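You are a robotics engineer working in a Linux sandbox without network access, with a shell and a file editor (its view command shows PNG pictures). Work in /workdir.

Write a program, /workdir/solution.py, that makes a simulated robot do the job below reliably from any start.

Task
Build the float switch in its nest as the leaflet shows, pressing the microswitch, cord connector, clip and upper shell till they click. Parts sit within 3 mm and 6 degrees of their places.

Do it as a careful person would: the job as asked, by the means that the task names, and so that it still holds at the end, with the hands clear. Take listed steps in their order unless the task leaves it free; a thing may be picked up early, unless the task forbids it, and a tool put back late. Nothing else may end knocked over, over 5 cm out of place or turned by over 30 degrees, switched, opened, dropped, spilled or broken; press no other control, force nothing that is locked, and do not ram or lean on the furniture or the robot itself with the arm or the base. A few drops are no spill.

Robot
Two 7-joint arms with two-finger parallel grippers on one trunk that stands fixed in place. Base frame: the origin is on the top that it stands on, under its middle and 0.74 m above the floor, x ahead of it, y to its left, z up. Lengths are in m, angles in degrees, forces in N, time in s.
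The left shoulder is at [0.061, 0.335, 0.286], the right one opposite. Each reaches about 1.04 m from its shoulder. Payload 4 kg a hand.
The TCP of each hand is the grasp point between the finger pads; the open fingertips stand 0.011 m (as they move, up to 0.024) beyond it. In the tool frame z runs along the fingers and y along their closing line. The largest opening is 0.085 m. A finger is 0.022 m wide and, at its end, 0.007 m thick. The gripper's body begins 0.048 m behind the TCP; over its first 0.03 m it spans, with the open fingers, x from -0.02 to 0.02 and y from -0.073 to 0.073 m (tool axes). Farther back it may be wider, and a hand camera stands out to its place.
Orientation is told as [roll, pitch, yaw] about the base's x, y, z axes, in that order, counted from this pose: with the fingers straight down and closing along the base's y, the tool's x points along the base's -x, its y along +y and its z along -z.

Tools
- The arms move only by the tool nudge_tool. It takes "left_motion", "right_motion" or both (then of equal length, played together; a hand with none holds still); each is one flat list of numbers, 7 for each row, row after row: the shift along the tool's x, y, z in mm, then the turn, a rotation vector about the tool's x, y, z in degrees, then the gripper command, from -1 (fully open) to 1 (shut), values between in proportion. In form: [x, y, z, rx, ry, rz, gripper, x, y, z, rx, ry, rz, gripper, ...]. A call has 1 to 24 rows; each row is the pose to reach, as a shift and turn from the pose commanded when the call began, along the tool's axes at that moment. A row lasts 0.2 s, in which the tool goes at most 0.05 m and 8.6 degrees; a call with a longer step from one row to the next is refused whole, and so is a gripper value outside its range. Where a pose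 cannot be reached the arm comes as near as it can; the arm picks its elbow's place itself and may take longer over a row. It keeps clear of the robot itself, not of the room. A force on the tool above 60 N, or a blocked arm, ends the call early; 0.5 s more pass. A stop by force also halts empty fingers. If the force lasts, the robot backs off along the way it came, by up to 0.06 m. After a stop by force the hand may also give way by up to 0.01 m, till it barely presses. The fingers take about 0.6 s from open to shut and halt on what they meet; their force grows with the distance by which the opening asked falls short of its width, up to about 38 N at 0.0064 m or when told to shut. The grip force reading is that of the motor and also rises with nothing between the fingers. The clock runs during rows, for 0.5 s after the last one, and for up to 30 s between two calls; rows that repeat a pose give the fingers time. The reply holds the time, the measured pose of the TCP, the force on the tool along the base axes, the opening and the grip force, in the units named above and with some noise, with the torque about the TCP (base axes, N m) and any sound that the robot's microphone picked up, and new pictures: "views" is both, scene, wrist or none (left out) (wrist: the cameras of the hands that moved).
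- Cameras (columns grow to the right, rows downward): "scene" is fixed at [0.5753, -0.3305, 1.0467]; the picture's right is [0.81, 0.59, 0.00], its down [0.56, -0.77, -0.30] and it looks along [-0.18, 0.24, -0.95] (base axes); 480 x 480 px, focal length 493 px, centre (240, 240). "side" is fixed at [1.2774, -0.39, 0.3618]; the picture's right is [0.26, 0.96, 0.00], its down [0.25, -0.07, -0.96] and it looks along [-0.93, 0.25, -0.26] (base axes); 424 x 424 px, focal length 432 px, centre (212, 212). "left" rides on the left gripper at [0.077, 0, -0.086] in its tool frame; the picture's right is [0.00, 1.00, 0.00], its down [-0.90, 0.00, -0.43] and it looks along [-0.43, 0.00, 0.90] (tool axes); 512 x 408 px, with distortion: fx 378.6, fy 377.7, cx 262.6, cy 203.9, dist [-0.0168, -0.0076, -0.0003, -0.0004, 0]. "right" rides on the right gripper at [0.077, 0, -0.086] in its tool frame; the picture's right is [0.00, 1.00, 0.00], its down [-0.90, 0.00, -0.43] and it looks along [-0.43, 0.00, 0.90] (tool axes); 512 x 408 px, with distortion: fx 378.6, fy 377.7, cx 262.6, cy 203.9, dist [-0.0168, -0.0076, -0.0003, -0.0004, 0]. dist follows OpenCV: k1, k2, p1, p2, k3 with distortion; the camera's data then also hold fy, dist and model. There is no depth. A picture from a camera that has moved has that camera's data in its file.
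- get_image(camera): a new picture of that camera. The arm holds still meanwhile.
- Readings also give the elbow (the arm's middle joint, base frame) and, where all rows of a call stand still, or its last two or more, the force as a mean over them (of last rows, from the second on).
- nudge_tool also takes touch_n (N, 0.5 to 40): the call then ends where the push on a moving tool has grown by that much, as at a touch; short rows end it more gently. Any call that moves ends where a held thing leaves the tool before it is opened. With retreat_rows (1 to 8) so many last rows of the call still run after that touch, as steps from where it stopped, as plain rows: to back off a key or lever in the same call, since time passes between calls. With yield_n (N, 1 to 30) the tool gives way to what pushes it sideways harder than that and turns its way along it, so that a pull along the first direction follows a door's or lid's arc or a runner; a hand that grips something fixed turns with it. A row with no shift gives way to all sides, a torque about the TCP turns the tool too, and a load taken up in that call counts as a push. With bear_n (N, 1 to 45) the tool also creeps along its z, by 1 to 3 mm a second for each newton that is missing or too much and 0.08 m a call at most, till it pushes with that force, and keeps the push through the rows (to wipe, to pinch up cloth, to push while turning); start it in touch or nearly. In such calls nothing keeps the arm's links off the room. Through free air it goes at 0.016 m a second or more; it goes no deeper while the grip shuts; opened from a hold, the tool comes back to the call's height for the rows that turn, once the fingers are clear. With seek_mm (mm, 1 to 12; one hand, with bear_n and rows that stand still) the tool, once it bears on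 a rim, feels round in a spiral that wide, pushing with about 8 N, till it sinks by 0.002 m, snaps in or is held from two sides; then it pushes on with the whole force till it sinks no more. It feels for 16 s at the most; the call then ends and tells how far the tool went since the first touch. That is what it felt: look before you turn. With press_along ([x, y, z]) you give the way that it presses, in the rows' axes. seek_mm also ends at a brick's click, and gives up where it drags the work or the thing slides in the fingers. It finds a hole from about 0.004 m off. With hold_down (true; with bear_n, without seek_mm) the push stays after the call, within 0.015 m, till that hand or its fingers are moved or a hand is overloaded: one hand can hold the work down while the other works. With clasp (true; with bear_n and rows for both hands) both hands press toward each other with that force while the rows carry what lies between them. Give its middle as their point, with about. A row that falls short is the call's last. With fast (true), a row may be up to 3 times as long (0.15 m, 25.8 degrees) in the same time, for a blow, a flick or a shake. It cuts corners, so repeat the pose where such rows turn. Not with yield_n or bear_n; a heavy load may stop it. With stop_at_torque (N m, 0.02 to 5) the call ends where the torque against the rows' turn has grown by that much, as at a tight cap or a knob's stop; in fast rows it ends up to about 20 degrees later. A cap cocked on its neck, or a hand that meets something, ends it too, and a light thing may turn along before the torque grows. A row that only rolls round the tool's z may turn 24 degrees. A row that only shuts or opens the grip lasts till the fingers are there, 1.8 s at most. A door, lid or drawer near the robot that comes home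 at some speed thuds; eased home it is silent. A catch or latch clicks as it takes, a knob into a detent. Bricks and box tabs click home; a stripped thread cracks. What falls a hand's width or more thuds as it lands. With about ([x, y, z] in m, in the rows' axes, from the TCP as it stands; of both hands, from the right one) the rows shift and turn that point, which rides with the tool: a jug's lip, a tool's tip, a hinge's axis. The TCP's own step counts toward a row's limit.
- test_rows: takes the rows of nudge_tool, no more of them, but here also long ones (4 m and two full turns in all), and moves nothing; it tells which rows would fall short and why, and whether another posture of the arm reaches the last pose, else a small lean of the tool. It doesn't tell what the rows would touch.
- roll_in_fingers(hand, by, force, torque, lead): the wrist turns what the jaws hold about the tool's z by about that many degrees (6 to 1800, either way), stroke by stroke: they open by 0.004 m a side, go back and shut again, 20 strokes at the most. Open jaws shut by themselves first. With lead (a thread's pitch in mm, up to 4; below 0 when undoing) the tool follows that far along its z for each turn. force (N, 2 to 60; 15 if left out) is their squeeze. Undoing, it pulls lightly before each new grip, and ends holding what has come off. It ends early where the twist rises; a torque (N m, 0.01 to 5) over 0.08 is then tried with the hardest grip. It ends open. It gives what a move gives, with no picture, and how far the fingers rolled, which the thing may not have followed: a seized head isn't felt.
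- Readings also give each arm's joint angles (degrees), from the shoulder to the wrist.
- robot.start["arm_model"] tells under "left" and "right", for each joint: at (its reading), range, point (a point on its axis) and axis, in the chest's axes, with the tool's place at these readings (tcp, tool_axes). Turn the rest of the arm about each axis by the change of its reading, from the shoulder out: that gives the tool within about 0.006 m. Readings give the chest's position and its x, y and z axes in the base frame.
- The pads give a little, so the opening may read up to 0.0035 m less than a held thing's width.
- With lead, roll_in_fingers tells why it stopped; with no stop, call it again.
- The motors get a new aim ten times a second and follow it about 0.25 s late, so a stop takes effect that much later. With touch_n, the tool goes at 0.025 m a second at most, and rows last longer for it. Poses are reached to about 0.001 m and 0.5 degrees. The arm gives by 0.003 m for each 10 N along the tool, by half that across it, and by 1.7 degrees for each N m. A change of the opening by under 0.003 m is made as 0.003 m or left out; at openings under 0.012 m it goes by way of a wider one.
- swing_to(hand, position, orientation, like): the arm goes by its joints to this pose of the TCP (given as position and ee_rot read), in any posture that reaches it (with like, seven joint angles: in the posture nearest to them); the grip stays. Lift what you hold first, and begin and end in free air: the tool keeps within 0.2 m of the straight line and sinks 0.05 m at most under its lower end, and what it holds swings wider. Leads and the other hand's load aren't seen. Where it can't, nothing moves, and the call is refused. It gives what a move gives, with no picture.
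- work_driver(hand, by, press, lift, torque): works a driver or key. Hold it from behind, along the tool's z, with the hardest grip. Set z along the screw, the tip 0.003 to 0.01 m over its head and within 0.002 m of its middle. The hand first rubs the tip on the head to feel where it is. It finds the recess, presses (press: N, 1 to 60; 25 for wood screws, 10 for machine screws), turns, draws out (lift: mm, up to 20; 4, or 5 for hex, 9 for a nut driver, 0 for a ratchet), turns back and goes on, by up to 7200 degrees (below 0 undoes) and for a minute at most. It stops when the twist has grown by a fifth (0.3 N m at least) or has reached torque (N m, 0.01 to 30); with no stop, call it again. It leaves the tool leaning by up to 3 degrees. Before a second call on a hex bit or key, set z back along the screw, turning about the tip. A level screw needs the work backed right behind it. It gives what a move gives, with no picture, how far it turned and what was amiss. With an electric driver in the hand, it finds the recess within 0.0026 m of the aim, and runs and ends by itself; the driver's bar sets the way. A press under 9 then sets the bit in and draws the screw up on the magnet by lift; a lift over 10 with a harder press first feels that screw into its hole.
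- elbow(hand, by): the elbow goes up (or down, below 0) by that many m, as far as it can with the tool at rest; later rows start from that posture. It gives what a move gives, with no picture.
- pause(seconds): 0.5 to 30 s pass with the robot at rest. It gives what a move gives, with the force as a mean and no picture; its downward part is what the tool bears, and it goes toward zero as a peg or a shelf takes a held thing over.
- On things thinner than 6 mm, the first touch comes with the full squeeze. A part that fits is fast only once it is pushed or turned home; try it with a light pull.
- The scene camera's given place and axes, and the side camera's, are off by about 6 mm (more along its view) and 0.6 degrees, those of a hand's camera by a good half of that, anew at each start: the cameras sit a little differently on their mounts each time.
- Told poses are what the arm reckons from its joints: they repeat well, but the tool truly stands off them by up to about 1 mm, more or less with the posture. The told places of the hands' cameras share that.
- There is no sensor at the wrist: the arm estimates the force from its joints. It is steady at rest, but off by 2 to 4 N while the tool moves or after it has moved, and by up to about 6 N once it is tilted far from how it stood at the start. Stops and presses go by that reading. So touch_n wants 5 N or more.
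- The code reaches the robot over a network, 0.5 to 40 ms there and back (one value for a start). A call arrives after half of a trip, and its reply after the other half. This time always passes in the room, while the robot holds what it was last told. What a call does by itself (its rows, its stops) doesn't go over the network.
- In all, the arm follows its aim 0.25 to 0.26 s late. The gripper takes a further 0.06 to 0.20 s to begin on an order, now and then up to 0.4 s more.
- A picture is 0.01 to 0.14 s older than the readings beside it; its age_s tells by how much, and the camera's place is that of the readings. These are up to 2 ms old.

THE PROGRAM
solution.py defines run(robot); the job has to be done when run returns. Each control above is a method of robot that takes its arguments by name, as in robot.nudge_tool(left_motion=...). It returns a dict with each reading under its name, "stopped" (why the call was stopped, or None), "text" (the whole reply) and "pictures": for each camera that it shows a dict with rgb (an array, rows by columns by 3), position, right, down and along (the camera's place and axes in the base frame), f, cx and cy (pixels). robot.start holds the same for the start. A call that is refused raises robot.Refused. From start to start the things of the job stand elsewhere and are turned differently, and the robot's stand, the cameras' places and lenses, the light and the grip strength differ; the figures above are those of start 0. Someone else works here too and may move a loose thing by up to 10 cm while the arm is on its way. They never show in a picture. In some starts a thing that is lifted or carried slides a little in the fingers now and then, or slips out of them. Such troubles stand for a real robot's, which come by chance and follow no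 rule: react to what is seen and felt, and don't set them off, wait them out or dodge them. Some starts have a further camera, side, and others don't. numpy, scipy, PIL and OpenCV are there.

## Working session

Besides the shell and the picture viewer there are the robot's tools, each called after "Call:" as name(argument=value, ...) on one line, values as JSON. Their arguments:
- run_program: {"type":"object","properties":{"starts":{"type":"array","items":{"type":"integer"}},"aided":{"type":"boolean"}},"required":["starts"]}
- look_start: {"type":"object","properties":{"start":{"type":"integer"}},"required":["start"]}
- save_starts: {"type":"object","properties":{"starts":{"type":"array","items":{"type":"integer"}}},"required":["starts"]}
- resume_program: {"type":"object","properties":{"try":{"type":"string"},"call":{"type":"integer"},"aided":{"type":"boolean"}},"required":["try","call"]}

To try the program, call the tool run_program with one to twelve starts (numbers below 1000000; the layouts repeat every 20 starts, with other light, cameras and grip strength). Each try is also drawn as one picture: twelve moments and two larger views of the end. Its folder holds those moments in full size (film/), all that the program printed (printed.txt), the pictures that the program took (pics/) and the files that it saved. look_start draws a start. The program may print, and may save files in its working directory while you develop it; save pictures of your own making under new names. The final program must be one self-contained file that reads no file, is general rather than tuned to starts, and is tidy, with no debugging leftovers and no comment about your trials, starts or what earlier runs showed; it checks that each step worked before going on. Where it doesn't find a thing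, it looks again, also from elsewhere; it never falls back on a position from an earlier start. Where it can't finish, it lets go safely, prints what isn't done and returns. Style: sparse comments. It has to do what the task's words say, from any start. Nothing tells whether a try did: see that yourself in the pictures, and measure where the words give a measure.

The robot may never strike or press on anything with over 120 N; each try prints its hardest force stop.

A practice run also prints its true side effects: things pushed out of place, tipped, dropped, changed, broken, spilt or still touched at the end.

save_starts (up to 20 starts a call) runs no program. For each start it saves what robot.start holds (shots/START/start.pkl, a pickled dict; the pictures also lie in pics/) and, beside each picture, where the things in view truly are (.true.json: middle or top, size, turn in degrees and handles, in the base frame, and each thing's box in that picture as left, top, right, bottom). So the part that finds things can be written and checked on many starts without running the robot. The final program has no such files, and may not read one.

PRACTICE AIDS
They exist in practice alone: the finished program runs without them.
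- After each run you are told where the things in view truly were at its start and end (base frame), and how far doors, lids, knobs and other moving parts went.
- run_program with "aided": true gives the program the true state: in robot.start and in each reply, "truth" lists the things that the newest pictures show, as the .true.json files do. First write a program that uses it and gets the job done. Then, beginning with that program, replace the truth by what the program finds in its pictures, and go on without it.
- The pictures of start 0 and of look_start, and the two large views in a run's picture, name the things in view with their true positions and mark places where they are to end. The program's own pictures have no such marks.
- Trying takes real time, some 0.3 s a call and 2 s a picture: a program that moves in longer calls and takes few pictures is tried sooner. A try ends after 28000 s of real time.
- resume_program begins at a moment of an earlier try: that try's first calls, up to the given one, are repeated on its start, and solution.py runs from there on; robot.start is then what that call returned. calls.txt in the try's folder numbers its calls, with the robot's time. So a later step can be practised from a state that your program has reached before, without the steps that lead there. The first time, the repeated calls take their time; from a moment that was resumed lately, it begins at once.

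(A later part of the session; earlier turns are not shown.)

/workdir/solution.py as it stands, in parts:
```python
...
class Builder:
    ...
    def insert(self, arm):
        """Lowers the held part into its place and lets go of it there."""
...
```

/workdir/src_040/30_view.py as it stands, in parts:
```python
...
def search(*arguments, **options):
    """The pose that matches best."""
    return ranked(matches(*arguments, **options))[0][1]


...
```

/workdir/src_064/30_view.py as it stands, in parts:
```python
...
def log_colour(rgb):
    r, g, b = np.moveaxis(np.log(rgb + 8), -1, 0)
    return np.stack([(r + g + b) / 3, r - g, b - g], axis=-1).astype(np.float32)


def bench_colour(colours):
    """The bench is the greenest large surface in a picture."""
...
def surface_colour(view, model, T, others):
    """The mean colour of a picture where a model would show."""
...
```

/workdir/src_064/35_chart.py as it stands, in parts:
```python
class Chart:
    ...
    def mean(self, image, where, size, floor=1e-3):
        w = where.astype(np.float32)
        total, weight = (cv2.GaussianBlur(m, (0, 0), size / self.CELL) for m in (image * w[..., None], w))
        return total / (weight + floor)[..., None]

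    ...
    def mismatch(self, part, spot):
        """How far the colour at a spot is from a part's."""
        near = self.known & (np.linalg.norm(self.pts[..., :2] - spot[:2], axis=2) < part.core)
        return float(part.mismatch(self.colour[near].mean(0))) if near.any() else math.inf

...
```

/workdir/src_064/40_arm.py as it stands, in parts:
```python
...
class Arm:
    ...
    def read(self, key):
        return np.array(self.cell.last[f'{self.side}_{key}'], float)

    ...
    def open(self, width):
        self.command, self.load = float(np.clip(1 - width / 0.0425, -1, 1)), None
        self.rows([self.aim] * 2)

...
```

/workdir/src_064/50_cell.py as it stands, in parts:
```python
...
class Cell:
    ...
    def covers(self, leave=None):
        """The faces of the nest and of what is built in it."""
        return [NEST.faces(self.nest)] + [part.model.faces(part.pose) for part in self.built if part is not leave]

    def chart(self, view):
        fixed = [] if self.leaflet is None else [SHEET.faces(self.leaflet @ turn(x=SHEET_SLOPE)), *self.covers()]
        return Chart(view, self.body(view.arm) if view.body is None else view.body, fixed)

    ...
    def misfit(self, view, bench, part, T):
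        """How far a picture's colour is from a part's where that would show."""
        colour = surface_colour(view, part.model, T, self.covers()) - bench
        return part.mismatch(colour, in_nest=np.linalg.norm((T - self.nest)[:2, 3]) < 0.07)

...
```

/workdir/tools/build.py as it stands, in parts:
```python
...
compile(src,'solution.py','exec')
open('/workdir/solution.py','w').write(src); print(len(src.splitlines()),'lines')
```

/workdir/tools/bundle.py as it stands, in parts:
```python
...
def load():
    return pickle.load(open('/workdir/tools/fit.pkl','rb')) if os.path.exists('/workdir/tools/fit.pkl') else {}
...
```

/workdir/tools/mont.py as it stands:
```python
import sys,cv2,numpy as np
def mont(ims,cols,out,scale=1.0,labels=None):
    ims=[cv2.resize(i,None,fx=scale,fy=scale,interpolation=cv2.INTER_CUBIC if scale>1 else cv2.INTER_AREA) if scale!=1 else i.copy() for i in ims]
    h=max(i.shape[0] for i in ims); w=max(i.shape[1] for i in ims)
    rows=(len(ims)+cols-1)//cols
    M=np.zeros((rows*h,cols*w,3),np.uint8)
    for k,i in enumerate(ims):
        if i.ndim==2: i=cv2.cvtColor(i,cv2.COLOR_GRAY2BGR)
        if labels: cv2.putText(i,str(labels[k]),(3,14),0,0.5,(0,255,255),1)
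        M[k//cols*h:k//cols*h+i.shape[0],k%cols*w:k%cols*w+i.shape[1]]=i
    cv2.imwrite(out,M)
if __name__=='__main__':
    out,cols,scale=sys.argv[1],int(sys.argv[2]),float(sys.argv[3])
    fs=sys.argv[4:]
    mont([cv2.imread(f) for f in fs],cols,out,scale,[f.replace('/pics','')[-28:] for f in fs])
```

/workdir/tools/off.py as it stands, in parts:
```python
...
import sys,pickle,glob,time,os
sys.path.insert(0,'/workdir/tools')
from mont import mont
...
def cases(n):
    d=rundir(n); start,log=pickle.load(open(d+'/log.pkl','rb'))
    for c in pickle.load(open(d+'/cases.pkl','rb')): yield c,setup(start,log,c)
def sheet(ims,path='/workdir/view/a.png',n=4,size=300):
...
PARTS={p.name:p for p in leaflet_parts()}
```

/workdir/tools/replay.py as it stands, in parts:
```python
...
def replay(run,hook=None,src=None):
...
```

```bash
cd /workdir && cat > tools/up.py <<'E'
import glob,re,sys,collections
name=sys.argv[1]
for b in sys.argv[2:]:
    for d in sorted(glob.glob('/workdir/runs/%s_*'%b)):
        try: L=open(d+'/notes.txt').read().splitlines()
        except: continue
        part=None; downs=[]; slid=0; side=''; built=''; gr=''; first=''
        for l in L:
            if l.startswith('====='): part=l[6:].rsplit(' ',2)[0]
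            if part!=name: continue
            if l.startswith('grasp'): side=re.search(r'(left|right)',l)[1]; slid=0; first=''
            if l.startswith('gripped'): gr=l.split('in hand ')[1]; gz=l.split()[3]
            if l.startswith('in hand') and not first: first=l[8:].split(' kept')[0]
            if l.startswith('SLID') and not downs: slid+=1
            if l.startswith('down'): downs.append(l[5:].split(' [')[0])
            if l.startswith('built'): built=re.search(r'\(.*\)',l)[0]
        if downs: print(d.split('/')[-1][:3],d.split('start')[-1].rjust(3),side[0],'z',gz.rjust(4),'slid',slid,'n',len(downs),'first',first.ljust(36),downs[0].ljust(36),'built',built)
E
python3 tools/up.py "upper shell" 040 041 043 046 056 064
```

```text
040 100 r z  0.3 slid 0 n 1 first (0.4 0.0 -0.1 | -0.0 -0.6 0.0)       (0.4 0.4 1.9 | 0.2 -0.1 -0.0)        built (0.1 0.1 1.7 | -0.0 -0.8 -0.1)
040 101 r z -0.2 slid 0 n 1 first (0.1 0.1 -0.2 | -0.0 -0.1 0.2)       (0.7 0.2 2.6 | -0.0 -0.3 0.2)        built (0.3 0.1 1.7 | 0.2 0.3 0.3)
040 102 r z -0.1 slid 0 n 1 first (0.1 0.1 0.1 | 0.0 -0.5 0.1)         (0.8 0.1 1.9 | -0.1 -0.0 -0.1)       built (0.4 0.1 2.1 | 0.2 -1.0 0.3)
040 105 l z  0.8 slid 0 n 5 first (0.3 -0.2 -1.3 | 0.0 0.4 -0.4)       (0.7 -0.1 5.7 | -0.0 -4.3 -0.2)      built 
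040  85 l z  0.9 slid 0 n 1 first (0.2 -0.2 -0.7 | 0.0 0.1 -0.3)       (0.7 -0.2 2.5 | -0.0 -0.3 0.2)       built (0.4 0.0 0.2 | -0.2 0.0 1.0)
040  92 r z  0.1 slid 0 n 1 first (0.1 -0.0 -0.2 | 0.0 -0.1 -0.1)      (-0.2 0.4 2.3 | 0.1 -0.1 -0.0)       built (-0.2 -0.1 1.7 | 0.2 0.0 -0.3)
040  93 r z -0.2 slid 0 n 1 first (0.1 0.1 -0.3 | -0.0 0.1 0.3)        (0.3 0.3 2.2 | -0.0 -0.1 -0.1)       built (0.4 0.1 1.9 | 0.0 -0.6 -0.1)
040  94 r z -2.0 slid 1 n 1 first (0.5 0.1 0.0 | -0.0 -1.3 0.2)        (0.7 0.2 1.6 | 0.1 -0.5 0.2)         built (0.4 0.4 1.6 | -0.1 -0.9 0.3)
040  95 l z  1.2 slid 0 n 2 first (0.4 0.0 0.0 | 0.0 -0.9 0.1)         (0.6 0.1 4.7 | -0.3 -0.4 0.1)        built (0.2 -0.4 1.8 | 0.2 -0.8 -0.1)
040  97 r z -0.6 slid 0 n 2 first (0.4 0.0 -0.2 | 0.0 -0.7 -0.1)       (0.1 0.5 5.6 | 0.1 -0.3 0.2)         built (0.5 0.4 1.7 | -0.4 -1.4 0.1)
040  98 r z  3.7 slid 0 n 1 first (0.1 -0.0 0.2 | -0.0 -0.5 -0.0)      (0.0 0.5 1.9 | 0.1 0.1 0.0)          built (-0.0 0.6 2.2 | 0.1 -0.2 -0.0)
040  99 r z -0.8 slid 0 n 1 first (0.1 -0.0 0.0 | 0.0 -0.2 -0.0)       (0.6 0.2 2.1 | 0.1 -0.2 0.0)         built (0.2 0.2 1.1 | 0.5 1.3 0.1)
041 103 l z  0.1 slid 1 n 1 first (0.2 -0.4 -0.8 | 0.1 0.4 -0.7)       (0.8 -0.3 1.6 | -0.1 -0.3 -0.0)      built (0.3 -0.1 1.9 | 0.2 -0.3 0.6)
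041 104 r z  0.5 slid 0 n 1 first (0.2 0.0 0.0 | -0.0 -0.5 0.1)        (0.2 0.5 2.5 | 0.2 -0.1 0.2)         built (0.0 -0.0 2.2 | -0.7 -1.1 0.0)
041 105 l z -0.1 slid 0 n 1 first (0.2 0.0 -0.1 | 0.0 -0.5 0.1)        (0.8 -0.1 2.1 | -0.0 0.0 -0.0)       built (0.4 0.2 1.6 | 0.0 -0.9 0.2)
041 106 r z -0.4 slid 1 n 2 first (0.2 0.1 0.1 | 0.0 -0.6 0.3)         (0.3 0.9 5.6 | 0.1 -4.2 0.4)         built (0.7 0.9 1.6 | 0.2 -1.4 0.0)
041 107 l z -0.6 slid 1 n 1 first (0.2 0.1 0.0 | -0.0 -0.4 0.2)        (0.8 0.2 2.1 | -0.1 -0.3 0.2)        built (0.3 0.2 2.1 | -0.5 -0.7 0.6)
041 109 r z  0.4 slid 0 n 1 first (0.2 0.0 0.0 | -0.0 -0.6 0.1)        (0.6 0.3 2.2 | 0.0 0.0 0.0)          built (0.5 0.1 2.0 | -0.0 -0.5 0.3)
041 110 r z -0.8 slid 0 n 1 first (0.3 0.0 0.1 | -0.0 -0.8 0.1)        (0.9 0.1 2.0 | 0.1 -0.2 0.1)         built (0.3 0.2 2.0 | 0.1 -0.7 -0.2)
041 111 l z  1.2 slid 2 n 1 first (0.3 -0.1 -0.6 | -0.0 -0.2 -0.1)     (0.3 -0.3 1.2 | 0.0 -0.4 0.1)        built (0.3 -0.1 1.4 | 0.5 -0.8 0.6)
041 112 r z  0.1 slid 1 n 2 first (0.1 0.3 -0.9 | -0.1 0.6 0.5)        (2.5 -0.4 15.7 | -0.0 3.1 -0.3)      built (0.7 0.4 1.6 | 0.3 -0.8 0.3)
041 113 l z  1.3 slid 1 n 2 first (0.2 0.1 -0.5 | -0.0 -0.4 0.1)       (0.7 -0.2 6.0 | 0.1 -3.4 -0.4)       built (0.4 0.1 1.6 | 0.1 -1.0 -0.0)
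041  98 r z -0.6 slid 0 n 1 first (0.1 -0.0 0.2 | -0.0 -0.6 -0.0)      (-0.0 0.5 1.9 | 0.1 -0.0 0.1)        built (0.0 0.3 2.2 | -0.1 -0.2 0.1)
043 108 l z  0.3 slid 0 n 1 first (0.2 0.1 0.1 | 0.0 -0.7 0.2)         (0.3 -0.1 1.8 | 0.1 -0.1 -0.0)       built (0.1 0.0 1.7 | 0.1 -0.5 0.2)
043 114 r z -0.2 slid 0 n 1 first (0.3 -0.1 -0.5 | -0.0 -0.3 -0.2)     (0.3 0.4 2.0 | -0.1 -0.2 -0.0)       built (0.2 0.5 1.8 | 0.2 -0.5 -0.1)
043 115 l z  0.8 slid 0 n 1 first (0.1 0.0 0.2 | 0.0 -0.4 0.1)         (0.7 -0.2 2.2 | 0.0 -0.1 -0.1)       built (0.3 0.0 0.8 | 0.2 1.5 0.3)
043 118 r z -0.2 slid 0 n 1 first (0.2 0.1 -0.2 | 0.0 -0.4 0.2)        (-0.2 0.4 1.6 | 0.0 0.0 0.0)         built (-0.1 0.6 1.5 | -0.1 -0.9 0.2)
043 119 r z -0.1 slid 0 n 1 first (0.2 0.2 -0.6 | -0.0 0.2 0.4)        (0.2 0.3 1.8 | 0.1 -0.3 0.1)         built (0.2 0.4 1.7 | -0.0 -0.8 0.3)
043 120 r z  0.2 slid 0 n 1 first (0.2 0.1 -0.2 | -0.0 -0.2 0.1)       (0.5 0.4 2.2 | 0.1 -0.3 -0.1)        built (0.1 0.7 1.7 | 0.0 -1.7 0.5)
043 121 r z  0.2 slid 1 n 1 first (0.2 0.1 -0.3 | -0.0 -0.2 0.2)       (0.5 0.6 2.4 | 0.0 -0.4 0.1)         built (-0.1 0.5 1.8 | -0.1 -1.4 0.3)
043 122 r z  0.2 slid 2 n 2 first (0.3 -0.1 -0.5 | 0.0 -0.1 -0.2)      (1.2 0.7 6.0 | 0.2 -3.0 0.1)         built (0.3 0.0 1.7 | 0.2 -0.8 0.1)
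043 123 l z  0.5 slid 0 n 1 first (0.3 0.0 -0.1 | 0.0 -0.8 0.0)        (0.3 -0.2 1.4 | -0.0 -0.0 0.2)       built (0.3 -0.1 1.7 | -0.0 -0.7 0.7)
043 124 r z  0.0 slid 0 n 1 first (0.3 0.1 0.0 | -0.0 -0.9 0.2)        (0.2 0.1 2.1 | 0.1 -0.1 -0.1)        built (0.4 0.1 1.9 | -0.1 -0.7 -0.2)
043 125 l z  1.2 slid 0 n 1 first (0.2 0.1 0.0 | -0.0 -0.6 0.2)        (0.5 0.0 2.5 | -0.2 -0.0 0.2)        built (0.5 0.1 2.1 | 0.0 -0.6 0.6)
046 126 r z -0.7 slid 1 n 2 first (0.2 0.1 0.0 | -0.0 -0.4 0.2)        (0.5 0.6 5.5 | -0.0 -4.5 0.4)        built (0.7 -0.0 2.1 | 0.1 -0.9 0.1)
046 127 l z  0.8 slid 0 n 1 first (0.3 0.0 -0.1 | -0.0 -0.6 0.1)       (0.6 0.1 2.0 | 0.0 -0.0 -0.2)        built (0.5 0.1 1.8 | -0.3 -0.7 0.1)
046 128 l z  0.4 slid 0 n 1 first (0.2 0.1 0.0 | -0.0 -0.5 0.1)        (0.3 -0.4 1.7 | 0.0 -0.1 0.2)        built (0.5 -0.4 1.8 | -0.1 -0.7 0.4)
046 129 r z -1.0 slid 1 n 1 first (0.4 0.1 0.1 | 0.0 -1.2 0.1)         (0.4 -0.1 1.6 | -0.1 -0.3 -0.1)      built (0.1 -0.1 1.9 | -0.2 -0.7 -0.0)
046 131 l z  1.0 slid 1 n 1 first (2.2 0.1 -1.8 | 0.0 3.6 0.5)         (0.3 -0.5 1.8 | 0.0 -0.3 0.0)        built (0.1 -0.5 1.8 | 0.2 -0.6 0.0)
046 132 r z  0.2 slid 1 n 1 first (0.3 -0.1 -0.0 | 0.0 -1.0 -0.4)      (0.3 0.2 1.8 | 0.1 -0.2 -0.0)        built (0.5 0.2 1.3 | -0.0 -1.1 -0.1)
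046 133 r z -0.3 slid 0 n 1 first (0.2 -0.0 0.2 | 0.0 -0.8 -0.0)       (0.3 0.4 1.5 | -0.2 -0.1 0.1)        built (0.2 0.1 1.9 | 0.6 -0.5 -0.3)
046 134 r z  0.3 slid 1 n 2 first (0.4 -0.2 -0.6 | 0.0 -0.2 -0.3)      (0.3 0.1 16.7 | 0.0 0.2 0.1)         built (0.2 -0.0 1.9 | -0.4 -0.5 0.0)
046 135 l z  0.6 slid 0 n 1 first (0.2 0.1 0.3 | -0.1 -0.8 0.2)        (0.0 -0.3 1.9 | -0.1 -0.1 -0.2)      built (0.4 -0.2 1.7 | 0.2 -0.6 -0.4)
046 137 r z  0.5 slid 0 n 2 first (0.5 0.0 -0.2 | 0.0 -0.6 0.0)        (0.6 0.1 5.1 | 0.1 -0.2 -0.2)        built (1.0 -0.0 1.5 | -0.0 -1.0 0.1)
046 138 r z -0.4 slid 0 n 1 first (0.1 0.1 -0.2 | -0.0 -0.1 0.3)       (-0.3 0.3 1.6 | 0.0 0.1 0.3)         built (-0.4 0.4 1.9 | -0.2 -0.5 0.5)
056 139 r z -0.6 slid 1 n 2 first (0.1 0.2 -0.4 | -0.0 0.2 0.4)        (0.5 0.1 5.3 | 0.1 -3.5 0.6)         built (-0.2 0.2 2.6 | 0.8 -0.7 0.1)
056 140 r z  0.3 slid 0 n 1 first (0.3 0.0 -0.1 | -0.0 -0.4 0.1)       (0.5 0.3 2.3 | -0.1 -0.2 0.1)        built (0.6 0.1 1.6 | 0.1 -1.1 0.2)
056 141 r z  0.0 slid 1 n 1 first (0.3 0.0 -0.3 | -0.0 -0.7 0.1)       (0.8 0.4 1.7 | 0.1 -0.1 -0.1)        built (0.5 -0.2 1.6 | 0.2 -0.9 -0.2)
056 142 r z  0.2 slid 0 n 1 first (0.1 -0.1 -0.3 | -0.0 -0.1 -0.2)     (0.7 0.1 2.1 | -0.1 -0.2 0.0)        built (0.1 -0.0 2.3 | -0.5 -0.6 0.0)
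056 143 l z  0.3 slid 1 n 2 first (0.3 -0.3 -1.0 | 0.1 0.4 -0.7)       (0.9 -0.6 6.2 | 0.1 -3.6 -0.4)       built (0.4 0.0 1.7 | 0.2 -0.7 -0.2)
056 144 r z  0.3 slid 0 n 1 first (0.5 0.1 0.1 | -0.0 -1.3 0.2)        (0.3 0.3 2.0 | 0.0 -0.2 -0.0)        built (0.7 0.4 1.3 | -0.5 -1.2 -0.0)
056 145 l z  1.0 slid 0 n 1 first (0.3 0.1 0.1 | 0.0 -0.8 0.3)         (0.2 -0.1 2.4 | -0.0 0.0 -0.1)       built (0.3 0.1 1.8 | 0.7 -0.5 0.3)
056 146 r z -0.9 slid 0 n 1 first (0.2 -0.0 -0.3 | 0.0 -0.3 0.0)       (0.5 -0.2 1.9 | 0.0 -0.1 -0.2)       built (0.4 0.1 1.9 | -0.4 -1.1 0.1)
056 147 l z  0.4 slid 0 n 1 first (0.3 0.0 -0.1 | -0.0 -0.5 0.1)       (0.2 -0.1 2.2 | 0.1 0.0 0.1)         built (-0.0 -0.1 1.9 | 0.0 -0.6 0.2)
056 148 l z  0.8 slid 0 n 1 first (0.2 0.1 -0.2 | 0.1 -0.3 0.1)        (0.5 -0.6 2.1 | -0.0 -0.2 -0.1)      built (0.4 -0.1 2.0 | 0.3 -0.6 0.2)
056 149 r z -0.6 slid 0 n 1 first (0.3 0.0 -0.1 | 0.0 -0.7 0.1)        (0.7 0.4 1.9 | 0.1 0.0 0.1)          built (0.5 0.4 1.9 | 0.0 -0.6 0.5)
056 150 r z -0.5 slid 0 n 1 first (0.2 0.0 0.1 | -0.0 -0.4 0.1)        (0.2 0.5 2.1 | -0.1 0.1 -0.2)        built (0.2 -0.0 1.9 | -0.1 -0.6 -0.4)
064 157 r z  0.3 slid 0 n 1 first (0.3 0.0 -0.2 | 0.0 -0.5 -0.1)       (0.6 0.2 2.5 | -0.1 0.1 -0.2)        built (0.5 0.1 1.1 | -0.3 0.8 -0.5)
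064 161 r z  0.4 slid 3 n 8 first (0.4 0.1 -0.5 | -0.0 -0.7 0.1)       (0.6 -0.4 4.9 | -0.1 -3.0 0.3)       built (-0.6 0.2 1.1 | -0.7 -1.8 -0.1)
064 162 r z  0.6 slid 0 n 1 first (0.3 -0.1 -0.6 | 0.0 -0.2 -0.2)      (0.6 0.5 2.2 | -0.1 -0.2 -0.0)       built (0.6 0.2 1.8 | -0.4 -0.8 -0.0)
064 163 l z  1.0 slid 0 n 1 first (0.2 -0.2 -0.9 | 0.1 0.5 -0.4)       (0.7 0.0 2.2 | -0.0 -0.2 0.2)        built (0.4 -0.2 2.0 | -0.2 -0.6 -0.5)
064 164 r z  0.5 slid 2 n 6 first (0.7 0.0 -0.3 | 0.0 -1.2 0.2)        (-0.3 0.2 10.6 | -0.0 9.3 -0.1)      built (0.6 -0.1 1.2 | 0.9 -0.6 0.2)
064 165 l z  0.6 slid 0 n 1 first (0.3 -0.2 -0.7 | 0.0 -0.1 -0.3)      (1.0 -0.2 2.5 | -0.2 -0.4 0.1)       built (0.1 0.4 0.0 | 0.2 -0.9 0.7)
064 166 r z  0.5 slid 0 n 1 first (0.2 0.1 0.0 | -0.0 -0.4 0.1)        (0.5 0.3 2.3 | -0.1 -0.1 -0.2)       built (0.1 0.4 2.1 | -0.6 -1.0 0.4)
064 167 l z  0.1 slid 0 n 2 first (0.4 0.1 -0.2 | 0.0 -0.7 0.2)        (0.9 -0.3 18.2 | -0.1 0.1 0.0)       built (0.6 0.5 1.5 | 0.4 -0.8 0.5)
064 168 r z  0.1 slid 0 n 1 first (0.3 0.0 -0.1 | -0.0 -0.7 0.1)       (0.1 0.0 2.1 | 0.0 0.1 -0.1)         built (0.3 0.2 1.3 | -0.1 -1.2 0.1)
064 169 r z  0.0 slid 3 n 2 first (0.4 -0.2 -0.6 | 0.0 -0.3 -0.4)      (0.2 0.2 5.1 | 0.1 -4.4 0.3)         built (0.4 0.1 1.1 | 0.1 -1.4 0.1)
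064 170 l z  0.1 slid 2 n 2 first (2.1 -0.5 -1.7 | 0.0 4.0 -1.1)       (1.0 -0.4 16.7 | -0.2 0.0 -0.0)      built (0.5 -0.0 1.2 | -0.2 -0.9 0.2)
064 171 l z  1.0 slid 2 n 1 first (0.4 -0.1 -0.7 | -0.0 -0.3 -0.1)     (0.3 -0.1 1.6 | -0.1 -0.2 -0.1)      built (0.3 0.0 1.4 | -0.1 -0.9 0.2)
```

```bash
cd /workdir && cat src/35_chart.py && cat > /tmp/h166.py <<'E'
import sys; sys.path.insert(0,'/workdir/tools')
from replay import *
import numpy as np
np.set_printoptions(precision=2,suppress=True)
def hook(ns):
    C=ns['Chart']; old=C.spots
    def spots(s,part):
        r=old(s,part)
        if part.name=='clip':
            p=np.array([0.399,-0.219,0.008])
            print('spots',[(round(m,1),q[:2]) for m,q in r[:3]],'at true',round(float(s.mismatch(part,p)),1),'bench',s.bench,flush=True)
        return r
    C.spots=spots
    old2=ns['Part'].mismatch
replay('064_start166',hook,src=open('/workdir/solution.py').read())
E
python3 /tmp/h166.py 2>&1 | tail -50; ls runs/064_start166/pics | grep png | head -3;  ls runs/064_start166/pics | grep scene.png
```

```text
class Chart:
    """A picture laid flat on the bench, as brightness, redness and blueness relative to the bench's own."""
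    CELL = 0.002

    def __init__(self, view, spheres, faces=()):
        corners = view.ground(oblong(0, view.size[0], 0, view.size[1]))[:, :2]
        self.origin = np.clip(corners.min(0), (-0.25, -0.9), (1.0, 0.6))
        far = np.clip(corners.max(0), self.origin + 0.05, (1.1, 0.7))
        x, y = np.meshgrid(*(np.arange(a, b, self.CELL) for a, b in zip(self.origin, far)))
        pts = np.dstack([x, y, np.full(x.shape, 0.009)])
        uv = view.project(pts.reshape(-1, 3)).reshape(*x.shape, 2)
        self.known = view.inside(uv, 2) & (view.sample(view.covered(spheres, faces), uv) == 0)
        coarse = self.CELL * view.f[0] / max(view.pose[2, 3], 0.05)
        rgb = cv2.GaussianBlur(view.rgb, (0, 0), 0.45 * coarse) if coarse > 1.5 else view.rgb
        colour = log_colour(view.sample(rgb, uv))
        bench = bench_colour(colour[self.known])
        plain = self.known & (np.linalg.norm((colour - bench) * [0.08, 1, 1], axis=2) < 0.05)
        self.colour = colour - bench - self.mean(colour - bench, plain, 0.018, 0.02)
        self.odd = np.clip(np.linalg.norm(self.colour * [0.25, 1, 1], axis=2) / 0.05 - 1, 0, 1)
        self.pts, self.bench = pts, bench

    def mean(self, image, where, size, floor=1e-3):
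        w = where.astype(np.float32)
        total, weight = (cv2.GaussianBlur(m, (0, 0), size / self.CELL) for m in (image * w[..., None], w))
        return total / (weight + floor)[..., None]

    def band(self, image, inner, outer):
        """The mean of an image over a ring round each cell, and how much of that ring is in sight."""
        n = int(outer / self.CELL) + 1
        r = np.hypot(*np.mgrid[-n:n + 1, -n:n + 1]) * self.CELL
        kernel = ((r >= inner) & (r <= outer)).astype(np.float32)
        w = self.known.astype(np.float32)[..., None]
        sums = cv2.filter2D(np.dstack([np.atleast_3d(image) * w, w]), -1, kernel / kernel.sum(),
                            borderType=cv2.BORDER_CONSTANT)
        return sums[..., :-1] / (sums[..., -1:] + 1e-3), sums[..., -1]

    def mismatch(self, part, spot):
        """How far the colour at a spot is from a part's."""
        near = self.known & (np.linalg.norm(self.pts[..., :2] - spot[:2], axis=2) < part.core)
        return float(part.mismatch(self.colour[near].mean(0))) if near.any() else math.inf

    def spots(self, part):
        """Places that look like a part, as (misfit, position), the likeliest first."""
        core, seen = self.band(self.colour, 0, part.core)
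        around, seen_around = self.band(self.odd, part.radius + 0.004, part.radius + 0.01)
        misfit = part.mismatch(core) + (4 * around[..., 0]) ** 2 + 6 * (1 - seen) + 2 * (1 - seen_around)
        misfit = cv2.GaussianBlur(np.where(seen > 0.3, misfit, 50).astype(np.float32), (0, 0), 0.6)
        lowest = (misfit == ndimage.minimum_filter(misfit, int(2 * part.radius / self.CELL) + 7)) & (misfit < 16)
        found = []
        for row, column in zip(*np.nonzero(lowest)):
            n = int(part.radius / self.CELL)
            near = np.s_[max(row - n, 0):row + n + 1, max(column - n, 0):column + n + 1]
            w = np.exp((misfit[row, column] - misfit[near]) / 3)
            found.append((float(misfit[row, column]), np.tensordot(w, self.pts[near]) / w.sum() * [1, 1, 0]))
        return sorted(found, key=lambda spot: spot[0])

    def pattern(self, image, patches, yaws, allowed=lambda pts, yaw: True):
        """Where weighted polygons (mm) best match an image: a pose and a score."""
        image = cv2.blur((image * self.known).astype(np.float32), (2, 2))[::2, ::2]
        pts, cell = self.pts[::2, ::2], 2 * self.CELL / MM
        n = int(max(np.linalg.norm(p, axis=1).max() for p, _ in patches) / cell) + 1
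        best = (np.eye(4), -1.0)
        for yaw in yaws:
            kernel = np.zeros((4 * (2 * n + 1),) * 2, np.float32)
            for polygon, weight in patches:
                corners = 4 * (polygon @ turn(z=yaw)[:2, :2].T / cell + n) + 1.5
                cv2.fillPoly(kernel, [np.round(corners).astype(np.int32)], weight)
            kernel = cv2.resize(kernel, (2 * n + 1,) * 2, interpolation=cv2.INTER_AREA)
            score = cv2.filter2D(image, -1, kernel / np.abs(kernel).sum(), borderType=cv2.BORDER_CONSTANT)
            score = score * allowed(pts, yaw)
            if score.max() > best[1]:
                x, y, _ = pts.reshape(-1, 3)[score.argmax()]
                best = (shift(x, y) @ turn(z=yaw), float(score.max()))
        return best

    def nest(self):
        bright = np.clip(self.colour[..., 0] / 0.12 - 1.2, -1, 1)
        patches = [(oblong(-92, 102, -62, 62), -1), (oblong(-80, 90, -50, 50), 1), (egg(SHELL, 7), -2), (egg(SHELL), 0)]
        T, _ = self.pattern(bright, patches, range(0, 360, 8))
        return self.pattern(bright, patches, heading(T) + np.r_[-6:7:2, 174:187:2])

    def leaflet(self, nest):
        """The middle of the leaflet's foot, with +y toward its back. Paper is bright and has dark marks on it."""
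        blank = cv2.morphologyEx(self.colour, cv2.MORPH_CLOSE, np.ones((5, 5)))
        marks = self.mean(np.clip((blank - self.colour) / 0.1 - 0.5, 0, 1), self.known & (blank[..., 0] > 0.25), 0.025)
        paper = np.clip(np.minimum(self.colour / 0.12 - 0.2, marks / 0.025)[..., 0], 0, 2)
        patches = [(oblong(-230, 230, -25, 15), -1), (oblong(-210, 210, 0, 15), 1.7)]

        def faces_nest(pts, yaw):
            across, depth = np.moveaxis((pts - nest[:3, 3]) @ turn(z=yaw)[:3, :2], 2, 0)
            return (0.06 < depth) & (depth < 0.45) & (np.abs(across) < 0.35)

        T, _ = self.pattern(paper, patches, range(0, 360, 4), faces_nest)
        return self.pattern(paper, patches, heading(T) + np.arange(-3, 4), faces_nest)


spots [(4.9, array([ 0.3955, -0.22  ]))] at true 4.9 bench [ 5.0963 -0.0603 -0.0789]
spots [] at true inf bench [ 4.9008 -0.0591 -0.089 ]
spots [] at true inf bench [ 4.8106 -0.0545 -0.0922]
Trouble: the microswitch is not as it was seen
spots [] at true inf bench [ 4.9119 -0.0524 -0.0796]
spots [] at true inf bench [ 4.8976 -0.0483 -0.0774]
spots [] at true inf bench [ 4.8299 -0.0592 -0.0935]
spots [] at true inf bench [ 4.8652 -0.0577 -0.0921]
spots [] at true inf bench [ 4.862  -0.0556 -0.0944]
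Trouble: the steel ball slipped out of the fingers
spots [] at true inf bench [ 4.9201 -0.056  -0.0936]
spots [(4.7, array([ 0.3956, -0.22  ]))] at true 4.7 bench [ 5.0932 -0.0604 -0.0792]
spots [(4.0, array([ 0.3999, -0.2182]))] at true 4.5 bench [ 4.9632 -0.0525 -0.0906]
spots [] at true inf bench [ 4.8201 -0.0593 -0.0895]
spots [(3.0, array([ 0.3948, -0.2157]))] at true 3.5 bench [ 4.9098 -0.0583 -0.0868]
spots [] at true inf bench [ 5.0998 -0.0477 -0.073 ]
spots [(3.2, array([ 0.3989, -0.2172]))] at true 3.5 bench [ 4.9725 -0.0475 -0.0694]
spots [] at true inf bench [ 4.8478 -0.0562 -0.0949]
spots [(2.7, array([ 0.3988, -0.2179]))] at true 2.8 bench [ 4.9051 -0.0502 -0.086 ]
spots [] at true inf bench [ 4.8084 -0.0565 -0.0952]
Trouble: the clip is not as it was seen
spots [] at true inf bench [ 4.7301 -0.0577 -0.0946]
spots [(4.6, array([ 0.3954, -0.2201]))] at true 4.6 bench [ 5.0941 -0.0602 -0.0792]
spots [(8.4, array([ 0.4158, -0.2111]))] at true 1.9 bench [ 4.8827 -0.0591 -0.0977]
spots [] at true inf bench [ 4.9246 -0.046  -0.082 ]
spots [(3.0, array([ 0.4004, -0.2135]))] at true 4.3 bench [ 4.8947 -0.0521 -0.0878]
spots [] at true inf bench [ 5.0747 -0.0477 -0.073 ]
spots [(3.1, array([ 0.3987, -0.2168]))] at true 3.4 bench [ 4.9973 -0.0474 -0.0691]
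spots [(3.1, array([ 0.3983, -0.2091]))] at true 4.8 bench [ 4.9033 -0.0565 -0.0852]
spots [(4.5, array([ 0.3987, -0.2167]))] at true 5.3 bench [ 5.0053 -0.0468 -0.0705]
spots [] at true inf bench [ 4.9368 -0.0508 -0.0731]
spots [(4.7, array([ 0.3955, -0.22  ]))] at true 4.7 bench [ 5.0936 -0.0603 -0.0791]
spots [(3.0, array([ 0.3972, -0.2157]))] at true 4.2 bench [ 4.8899 -0.0511 -0.0835]
The float switch is built.
000_left.png
000_right.png
000_scene.png
000_scene.png
006_scene.png
257_scene.png
298_scene.png
327_scene.png
```

```bash
cd /workdir && cat > /tmp/h166.py <<'E'
import sys; sys.path.insert(0,'/workdir/tools')
exec(open('/workdir/tools/off.py').read())
VERBOSE=False
# colours of every part at its true spot in the first scene picture of each run
import re,json
out={}
for d in sorted(glob.glob('/workdir/runs/0[3-6]*')):
    if not os.path.exists(d+'/log.pkl'): continue
    L=open(d+'/notes.txt').read()
    if '>>>>> LIVE' in L: continue
    for m in re.finditer(r'^spot (.*?) (None|\[[^\]]*\]) \[(.*)\]$',L,re.M):
        out.setdefault(m[1],[]).append((float(m[3].split(',')[0]) if m[3] else 99,d.split('/')[-1]))
for k,v in out.items():
    v.sort(reverse=True); print(k,len(v),'median',np.median([a for a,_ in v]),v[:8])
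E
python3 /tmp/h166.py; grep "recognise clip" runs/0[3-6]*/notes.txt | awk '{print $NF,$1}' | sort -rn | head -8
python3 - <<'E'
import cv2
im=cv2.imread('/workdir/runs/064_start166/pics/006_scene.png'); cv2.imwrite('/workdir/view/a.png',cv2.resize(im,None,fx=2,fy=2))
E
```

```text
lower shell 138 median 0.1 [(4.6, '056_start145'), (3.5, '043_start125'), (3.2, '036_start45'), (3.1, '043_start119'), (2.5, '056_start150'), (2.4, '043_start114'), (2.2, '030_start44'), (1.8, '040_start94')]
microswitch 138 median 0.4 [(5.4, '043_start108'), (5.4, '042_start108'), (5.4, '041_start108'), (3.6, '030_start44'), (2.7, '046_start135'), (1.5, '043_start114'), (1.5, '040_start94'), (1.3, '036_start40')]
cord connector 138 median 0.2 [(3.6, '040_start95'), (3.6, '036_start55'), (0.6, '056_start144'), (0.6, '056_start139'), (0.6, '046_start131'), (0.6, '041_start105'), (0.6, '040_start105'), (0.5, '046_start137')]
ball cage 138 median 0.1 [(3.5, '038_start75'), (3.3, '043_start115'), (3.2, '040_start95'), (2.8, '042_start85'), (2.8, '040_start85'), (2.8, '039_start85'), (0.8, '036_start55'), (0.7, '064_start165')]
striker 138 median 0.3 [(1.1, '030_start44'), (1.1, '030_start43'), (1.0, '036_start49'), (0.9, '041_start105'), (0.9, '038_start78'), (0.8, '043_start124'), (0.8, '040_start105'), (0.8, '037_start57')]
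steel ball 138 median 0.6 [(2.7, '036_start55'), (2.5, '036_start40'), (2.4, '056_start150'), (2.3, '040_start92'), (2.3, '037_start65'), (2.0, '039_start87'), (2.0, '036_start50'), (1.9, '040_start95')]
clip 138 median 0.2 [(99, '038_start75'), (6.8, '038_start67'), (6.4, '037_start67'), (5.3, '040_start95'), (5.1, '043_start115'), (4.9, '064_start166'), (4.9, '046_start131'), (4.2, '038_start77')]
upper shell 138 median 0.2 [(15.9, '064_start165'), (0.9, '042_start85'), (0.9, '040_start85'), (0.9, '039_start85'), (0.8, '041_start105'), (0.8, '040_start105'), (0.6, '056_start140'), (0.6, '037_start65')]
7.771 runs/039_start88/notes.txt:recognise
6.539 runs/044_start117/notes.txt:recognise
5.362 runs/056_start141/notes.txt:recognise
4.629 runs/042_start108/notes.txt:recognise
4.599 runs/039_start80/notes.txt:recognise
4.225 runs/043_start122/notes.txt:recognise
4.222 runs/041_start111/notes.txt:recognise
4.107 runs/041_start113/notes.txt:recognise
```

View /workdir/view/a.png

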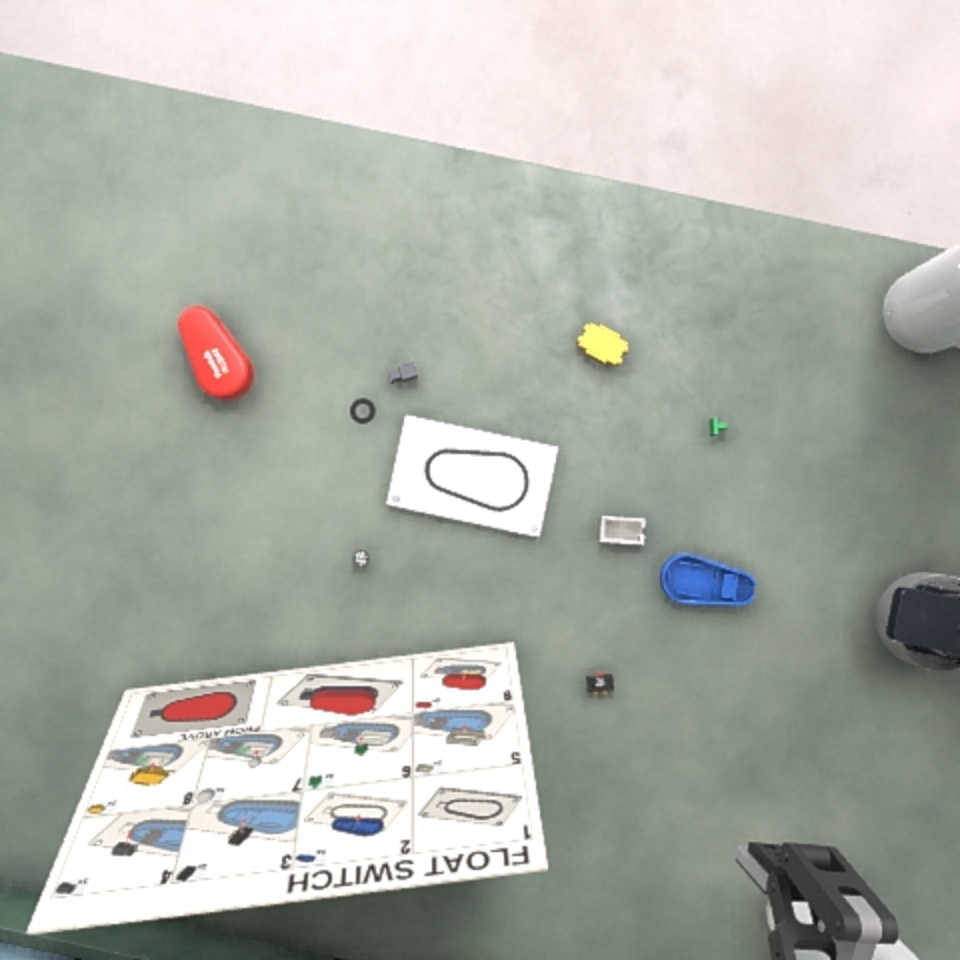

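```bash
cd /workdir && cat > /tmp/col.py <<'E'
import sys; sys.path.insert(0,'/workdir/tools')
exec(open('/workdir/tools/off.py').read())
VERBOSE=False
out={}
for d in sorted(glob.glob('/workdir/runs/0[2-6]*')):
    if not os.path.exists(d+'/cases.pkl'): continue
    try:
        if not pickle.load(open(d+'/cases.pkl','rb')): continue
        for c,(b,cell,part,first,second) in cases(d.split('/')[-1]):
            if c['found'] is None: continue
            bench=bench_colour(log_colour(first.rgb[::4,::4]).reshape(-1,3))
            m=cell.misfit(first,cell.chart(first).bench,part,c['found'])
            out.setdefault(part.name,[]).append((round(float(m),1),d.split('/')[-1]))
    except Exception as e: print(d,repr(e)[:80])
for k,v in out.items():
    v.sort(reverse=True); print(k,len(v),'median',np.median([a for a,_ in v]),'bench',round(float(PARTS[k].mismatch(np.zeros(3))),1),v[:7])
E
timeout 560 python3 /tmp/col.py 2>&1 | tail -20
```

```text
ball cage 88 median 3.1500000000000004 bench 9.8 [(16.6, '037_start57'), (13.7, '064_start157'), (10.9, '045_start117'), (10.6, '029_start32'), (9.7, '063_start157'), (8.7, '064_start157'), (8.4, '037_start65')]
lower shell 43 median 0.7 bench 18.7 [(1.8, '040_start98'), (1.8, '029_start30'), (1.8, '029_start29'), (1.7, '029_start31'), (1.6, '042_start69'), (1.5, '046_start134'), (1.5, '029_start30')]
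microswitch 93 median 11.9 bench 20.6 [(25.1, '028_start26'), (24.8, '030_start44'), (24.6, '028_start26'), (24.4, '029_start31'), (23.7, '042_start69'), (23.5, '029_start29'), (20.8, '028_start25')]
cord connector 73 median 1.4 bench 11.0 [(7.7, '029_start29'), (7.3, '025_start21'), (7.1, '025_start21'), (6.8, '025_start21'), (6.7, '028_start27'), (6.5, '025_start21'), (6.3, '027_start19')]
striker 39 median 2.1 bench 18.0 [(21.7, '029_start29'), (21.7, '029_start29'), (20.7, '042_start85'), (4.4, '042_start63'), (4.1, '025_start22'), (3.3, '030_start33'), (3.2, '030_start33')]
steel ball 64 median 7.55 bench 12.3 [(20.9, '030_start41'), (14.9, '029_start30'), (13.8, '025_start22'), (13.4, '063_start157'), (13.3, '063_start157'), (13.0, '063_start157'), (13.0, '025_start22')]
clip 26 median 0.8 bench 18.5 [(18.9, '064_start166'), (7.4, '038_start77'), (4.1, '039_start80'), (3.6, '056_start140'), (3.4, '064_start166'), (3.0, '028_start26'), (1.8, '037_start60')]
upper shell 56 median 0.4 bench 18.1 [(0.7, '041_start106'), (0.6, '043_start114'), (0.6, '036_start54'), (0.5, '064_start166'), (0.5, '046_start126'), (0.5, '040_start94'), (0.5, '040_start105')]
```

```bash
cd /workdir && cat > /tmp/col.py <<'E'
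import sys; sys.path.insert(0,'/workdir/tools')
exec(open('/workdir/tools/off.py').read())
VERBOSE=False
out={}; none=[]
for d in sorted(glob.glob('/workdir/runs/0[2-6]*')):
    if not os.path.exists(d+'/cases.pkl'): continue
    try:
        cs=pickle.load(open(d+'/cases.pkl','rb'))
        if not cs: continue
        none+=[(d.split('/')[-1],c['part']) for c in cs if c['found'] is None]
        if not any(c['part'] in('microswitch','striker','steel ball','ball cage') for c in cs): continue
        for c,(b,cell,part,first,second) in cases(d.split('/')[-1]):
            if c['found'] is None: continue
            bench=cell.chart(first).bench
            col=surface_colour(first,part.model,c['found'],cell.covers())-bench
            m=cell.misfit(first,bench,part,c['found'])
            out.setdefault(part.name,[]).append((round(float(m),1),d.split('/')[-1],col.round(2),round(float(np.linalg.norm((c['found']-cell.nest)[:2,3])),2)))
    except Exception as e: print(d,repr(e)[:80])
for k in ('microswitch','striker','steel ball','ball cage'):
    v=sorted(out[k],key=lambda r:-r[0]); C=np.array([r[2] for r in v])
    print(k,len(v),'mean',C.mean(0),'sd',C.std(0),'own',PARTS[k].colour)
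    for r in v[:8]: print('   ',*r)
import collections; print(collections.Counter(none))
E
timeout 560 python3 /tmp/col.py 2>&1 | tail -50
```

```text
microswitch 93 mean [-0.785  0.107  0.054] sd [0.171 0.037 0.039] own [-0.42  0.11  0.07]
    25.1 028_start26 [-1.    0.11  0.  ] 0.29
    24.8 030_start44 [-1.    0.06  0.03] 0.15
    24.6 028_start26 [-0.99  0.19  0.05] 0.29
    24.4 029_start31 [-0.99  0.06  0.02] 0.13
    23.7 042_start69 [-1.    0.1   0.02] 0.09
    23.5 029_start29 [-0.85  0.26  0.06] 0.1
    20.8 028_start25 [-0.97  0.14  0.04] 0.25
    19.7 043_start117 [-0.96  0.1   0.05] 0.32
striker 39 mean [-0.455 -0.695 -0.357] sd [0.103 0.233 0.118] own [-0.25 -0.6  -0.32]
    21.7 029_start29 [-0.57  0.05  0.04] 0.14
    21.7 029_start29 [-0.58  0.04  0.04] 0.14
    20.7 042_start85 [-0.53  0.04  0.03] 0.13
    4.4 042_start63 [-0.5  -0.89 -0.42] 0.1
    4.1 025_start22 [-0.46 -0.89 -0.42] 0.3
    3.3 030_start33 [-0.32 -0.88 -0.42] 0.23
    3.2 030_start33 [-0.33 -0.87 -0.42] 0.23
    3.1 030_start33 [-0.33 -0.87 -0.42] 0.23
steel ball 64 mean [-0.032  0.032  0.048] sd [0.089 0.021 0.019] own [0.25 0.07 0.08]
    20.9 030_start41 [-0.25  0.05  0.03] 0.26
    14.9 029_start30 [-0.16  0.04  0.03] 0.41
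    13.8 025_start22 [-0.16  0.03  0.06] 0.14
    13.4 063_start157 [-0.12  0.01  0.03] 0.29
    13.3 063_start157 [-0.11  0.01  0.03] 0.31
    13.0 025_start22 [-0.15  0.03  0.06] 0.14
    13.0 063_start157 [-0.1   0.01  0.04] 0.3
    12.8 029_start30 [-0.03 -0.03 -0.01] 0.0
ball cage 88 mean [0.106 0.082 0.045] sd [0.201 0.011 0.014] own [0.2  0.08 0.04]
    16.6 037_start57 [0.65 0.1  0.06] 0.13
    13.7 064_start157 [0.61 0.1  0.06] 0.01
    10.9 045_start117 [0.56 0.09 0.06] 0.08
    10.6 029_start32 [0.56 0.08 0.06] 0.18
    9.7 063_start157 [-0.15  0.07  0.02] 0.12
    8.7 064_start157 [0.53 0.09 0.05] 0.11
    8.4 037_start65 [-0.13  0.08  0.04] 0.16
    8.3 036_start45 [-0.12  0.08  0.03] 0.16
Counter({('029_start30', 'steel ball'): 125, ('029_start29', 'microswitch'): 79, ('046_start130', 'steel ball'): 71, ('029_start29', 'striker'): 34, ('042_start108', 'microswitch'): 18, ('042_start69', 'striker'): 12, ('025_start21', 'cord connector'): 11, ('039_start89', 'cord connector'): 11, ('042_start85', 'striker'): 11, ('041_start108', 'cord connector'): 9, ('030_start41', 'steel ball'): 2, ('042_start63', 'microswitch'): 2, ('042_start69', 'microswitch'): 2, ('064_start166', 'clip'): 2, ('025_start22', 'cord connector'): 1, ('028_start26', 'cord connector'): 1, ('028_start27', 'cord connector'): 1, ('029_start31', 'cord connector'): 1, ('029_start31', 'steel ball'): 1, ('029_start32', 'microswitch'): 1, ('029_start32', 'steel ball'): 1, ('029_start32', 'upper shell'): 1, ('037_start67', 'clip'): 1, ('038_start67', 'clip'): 1, ('041_start108', 'ball cage'): 1, ('042_start108', 'clip'): 1, ('042_start85', 'microswitch'): 1})
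```

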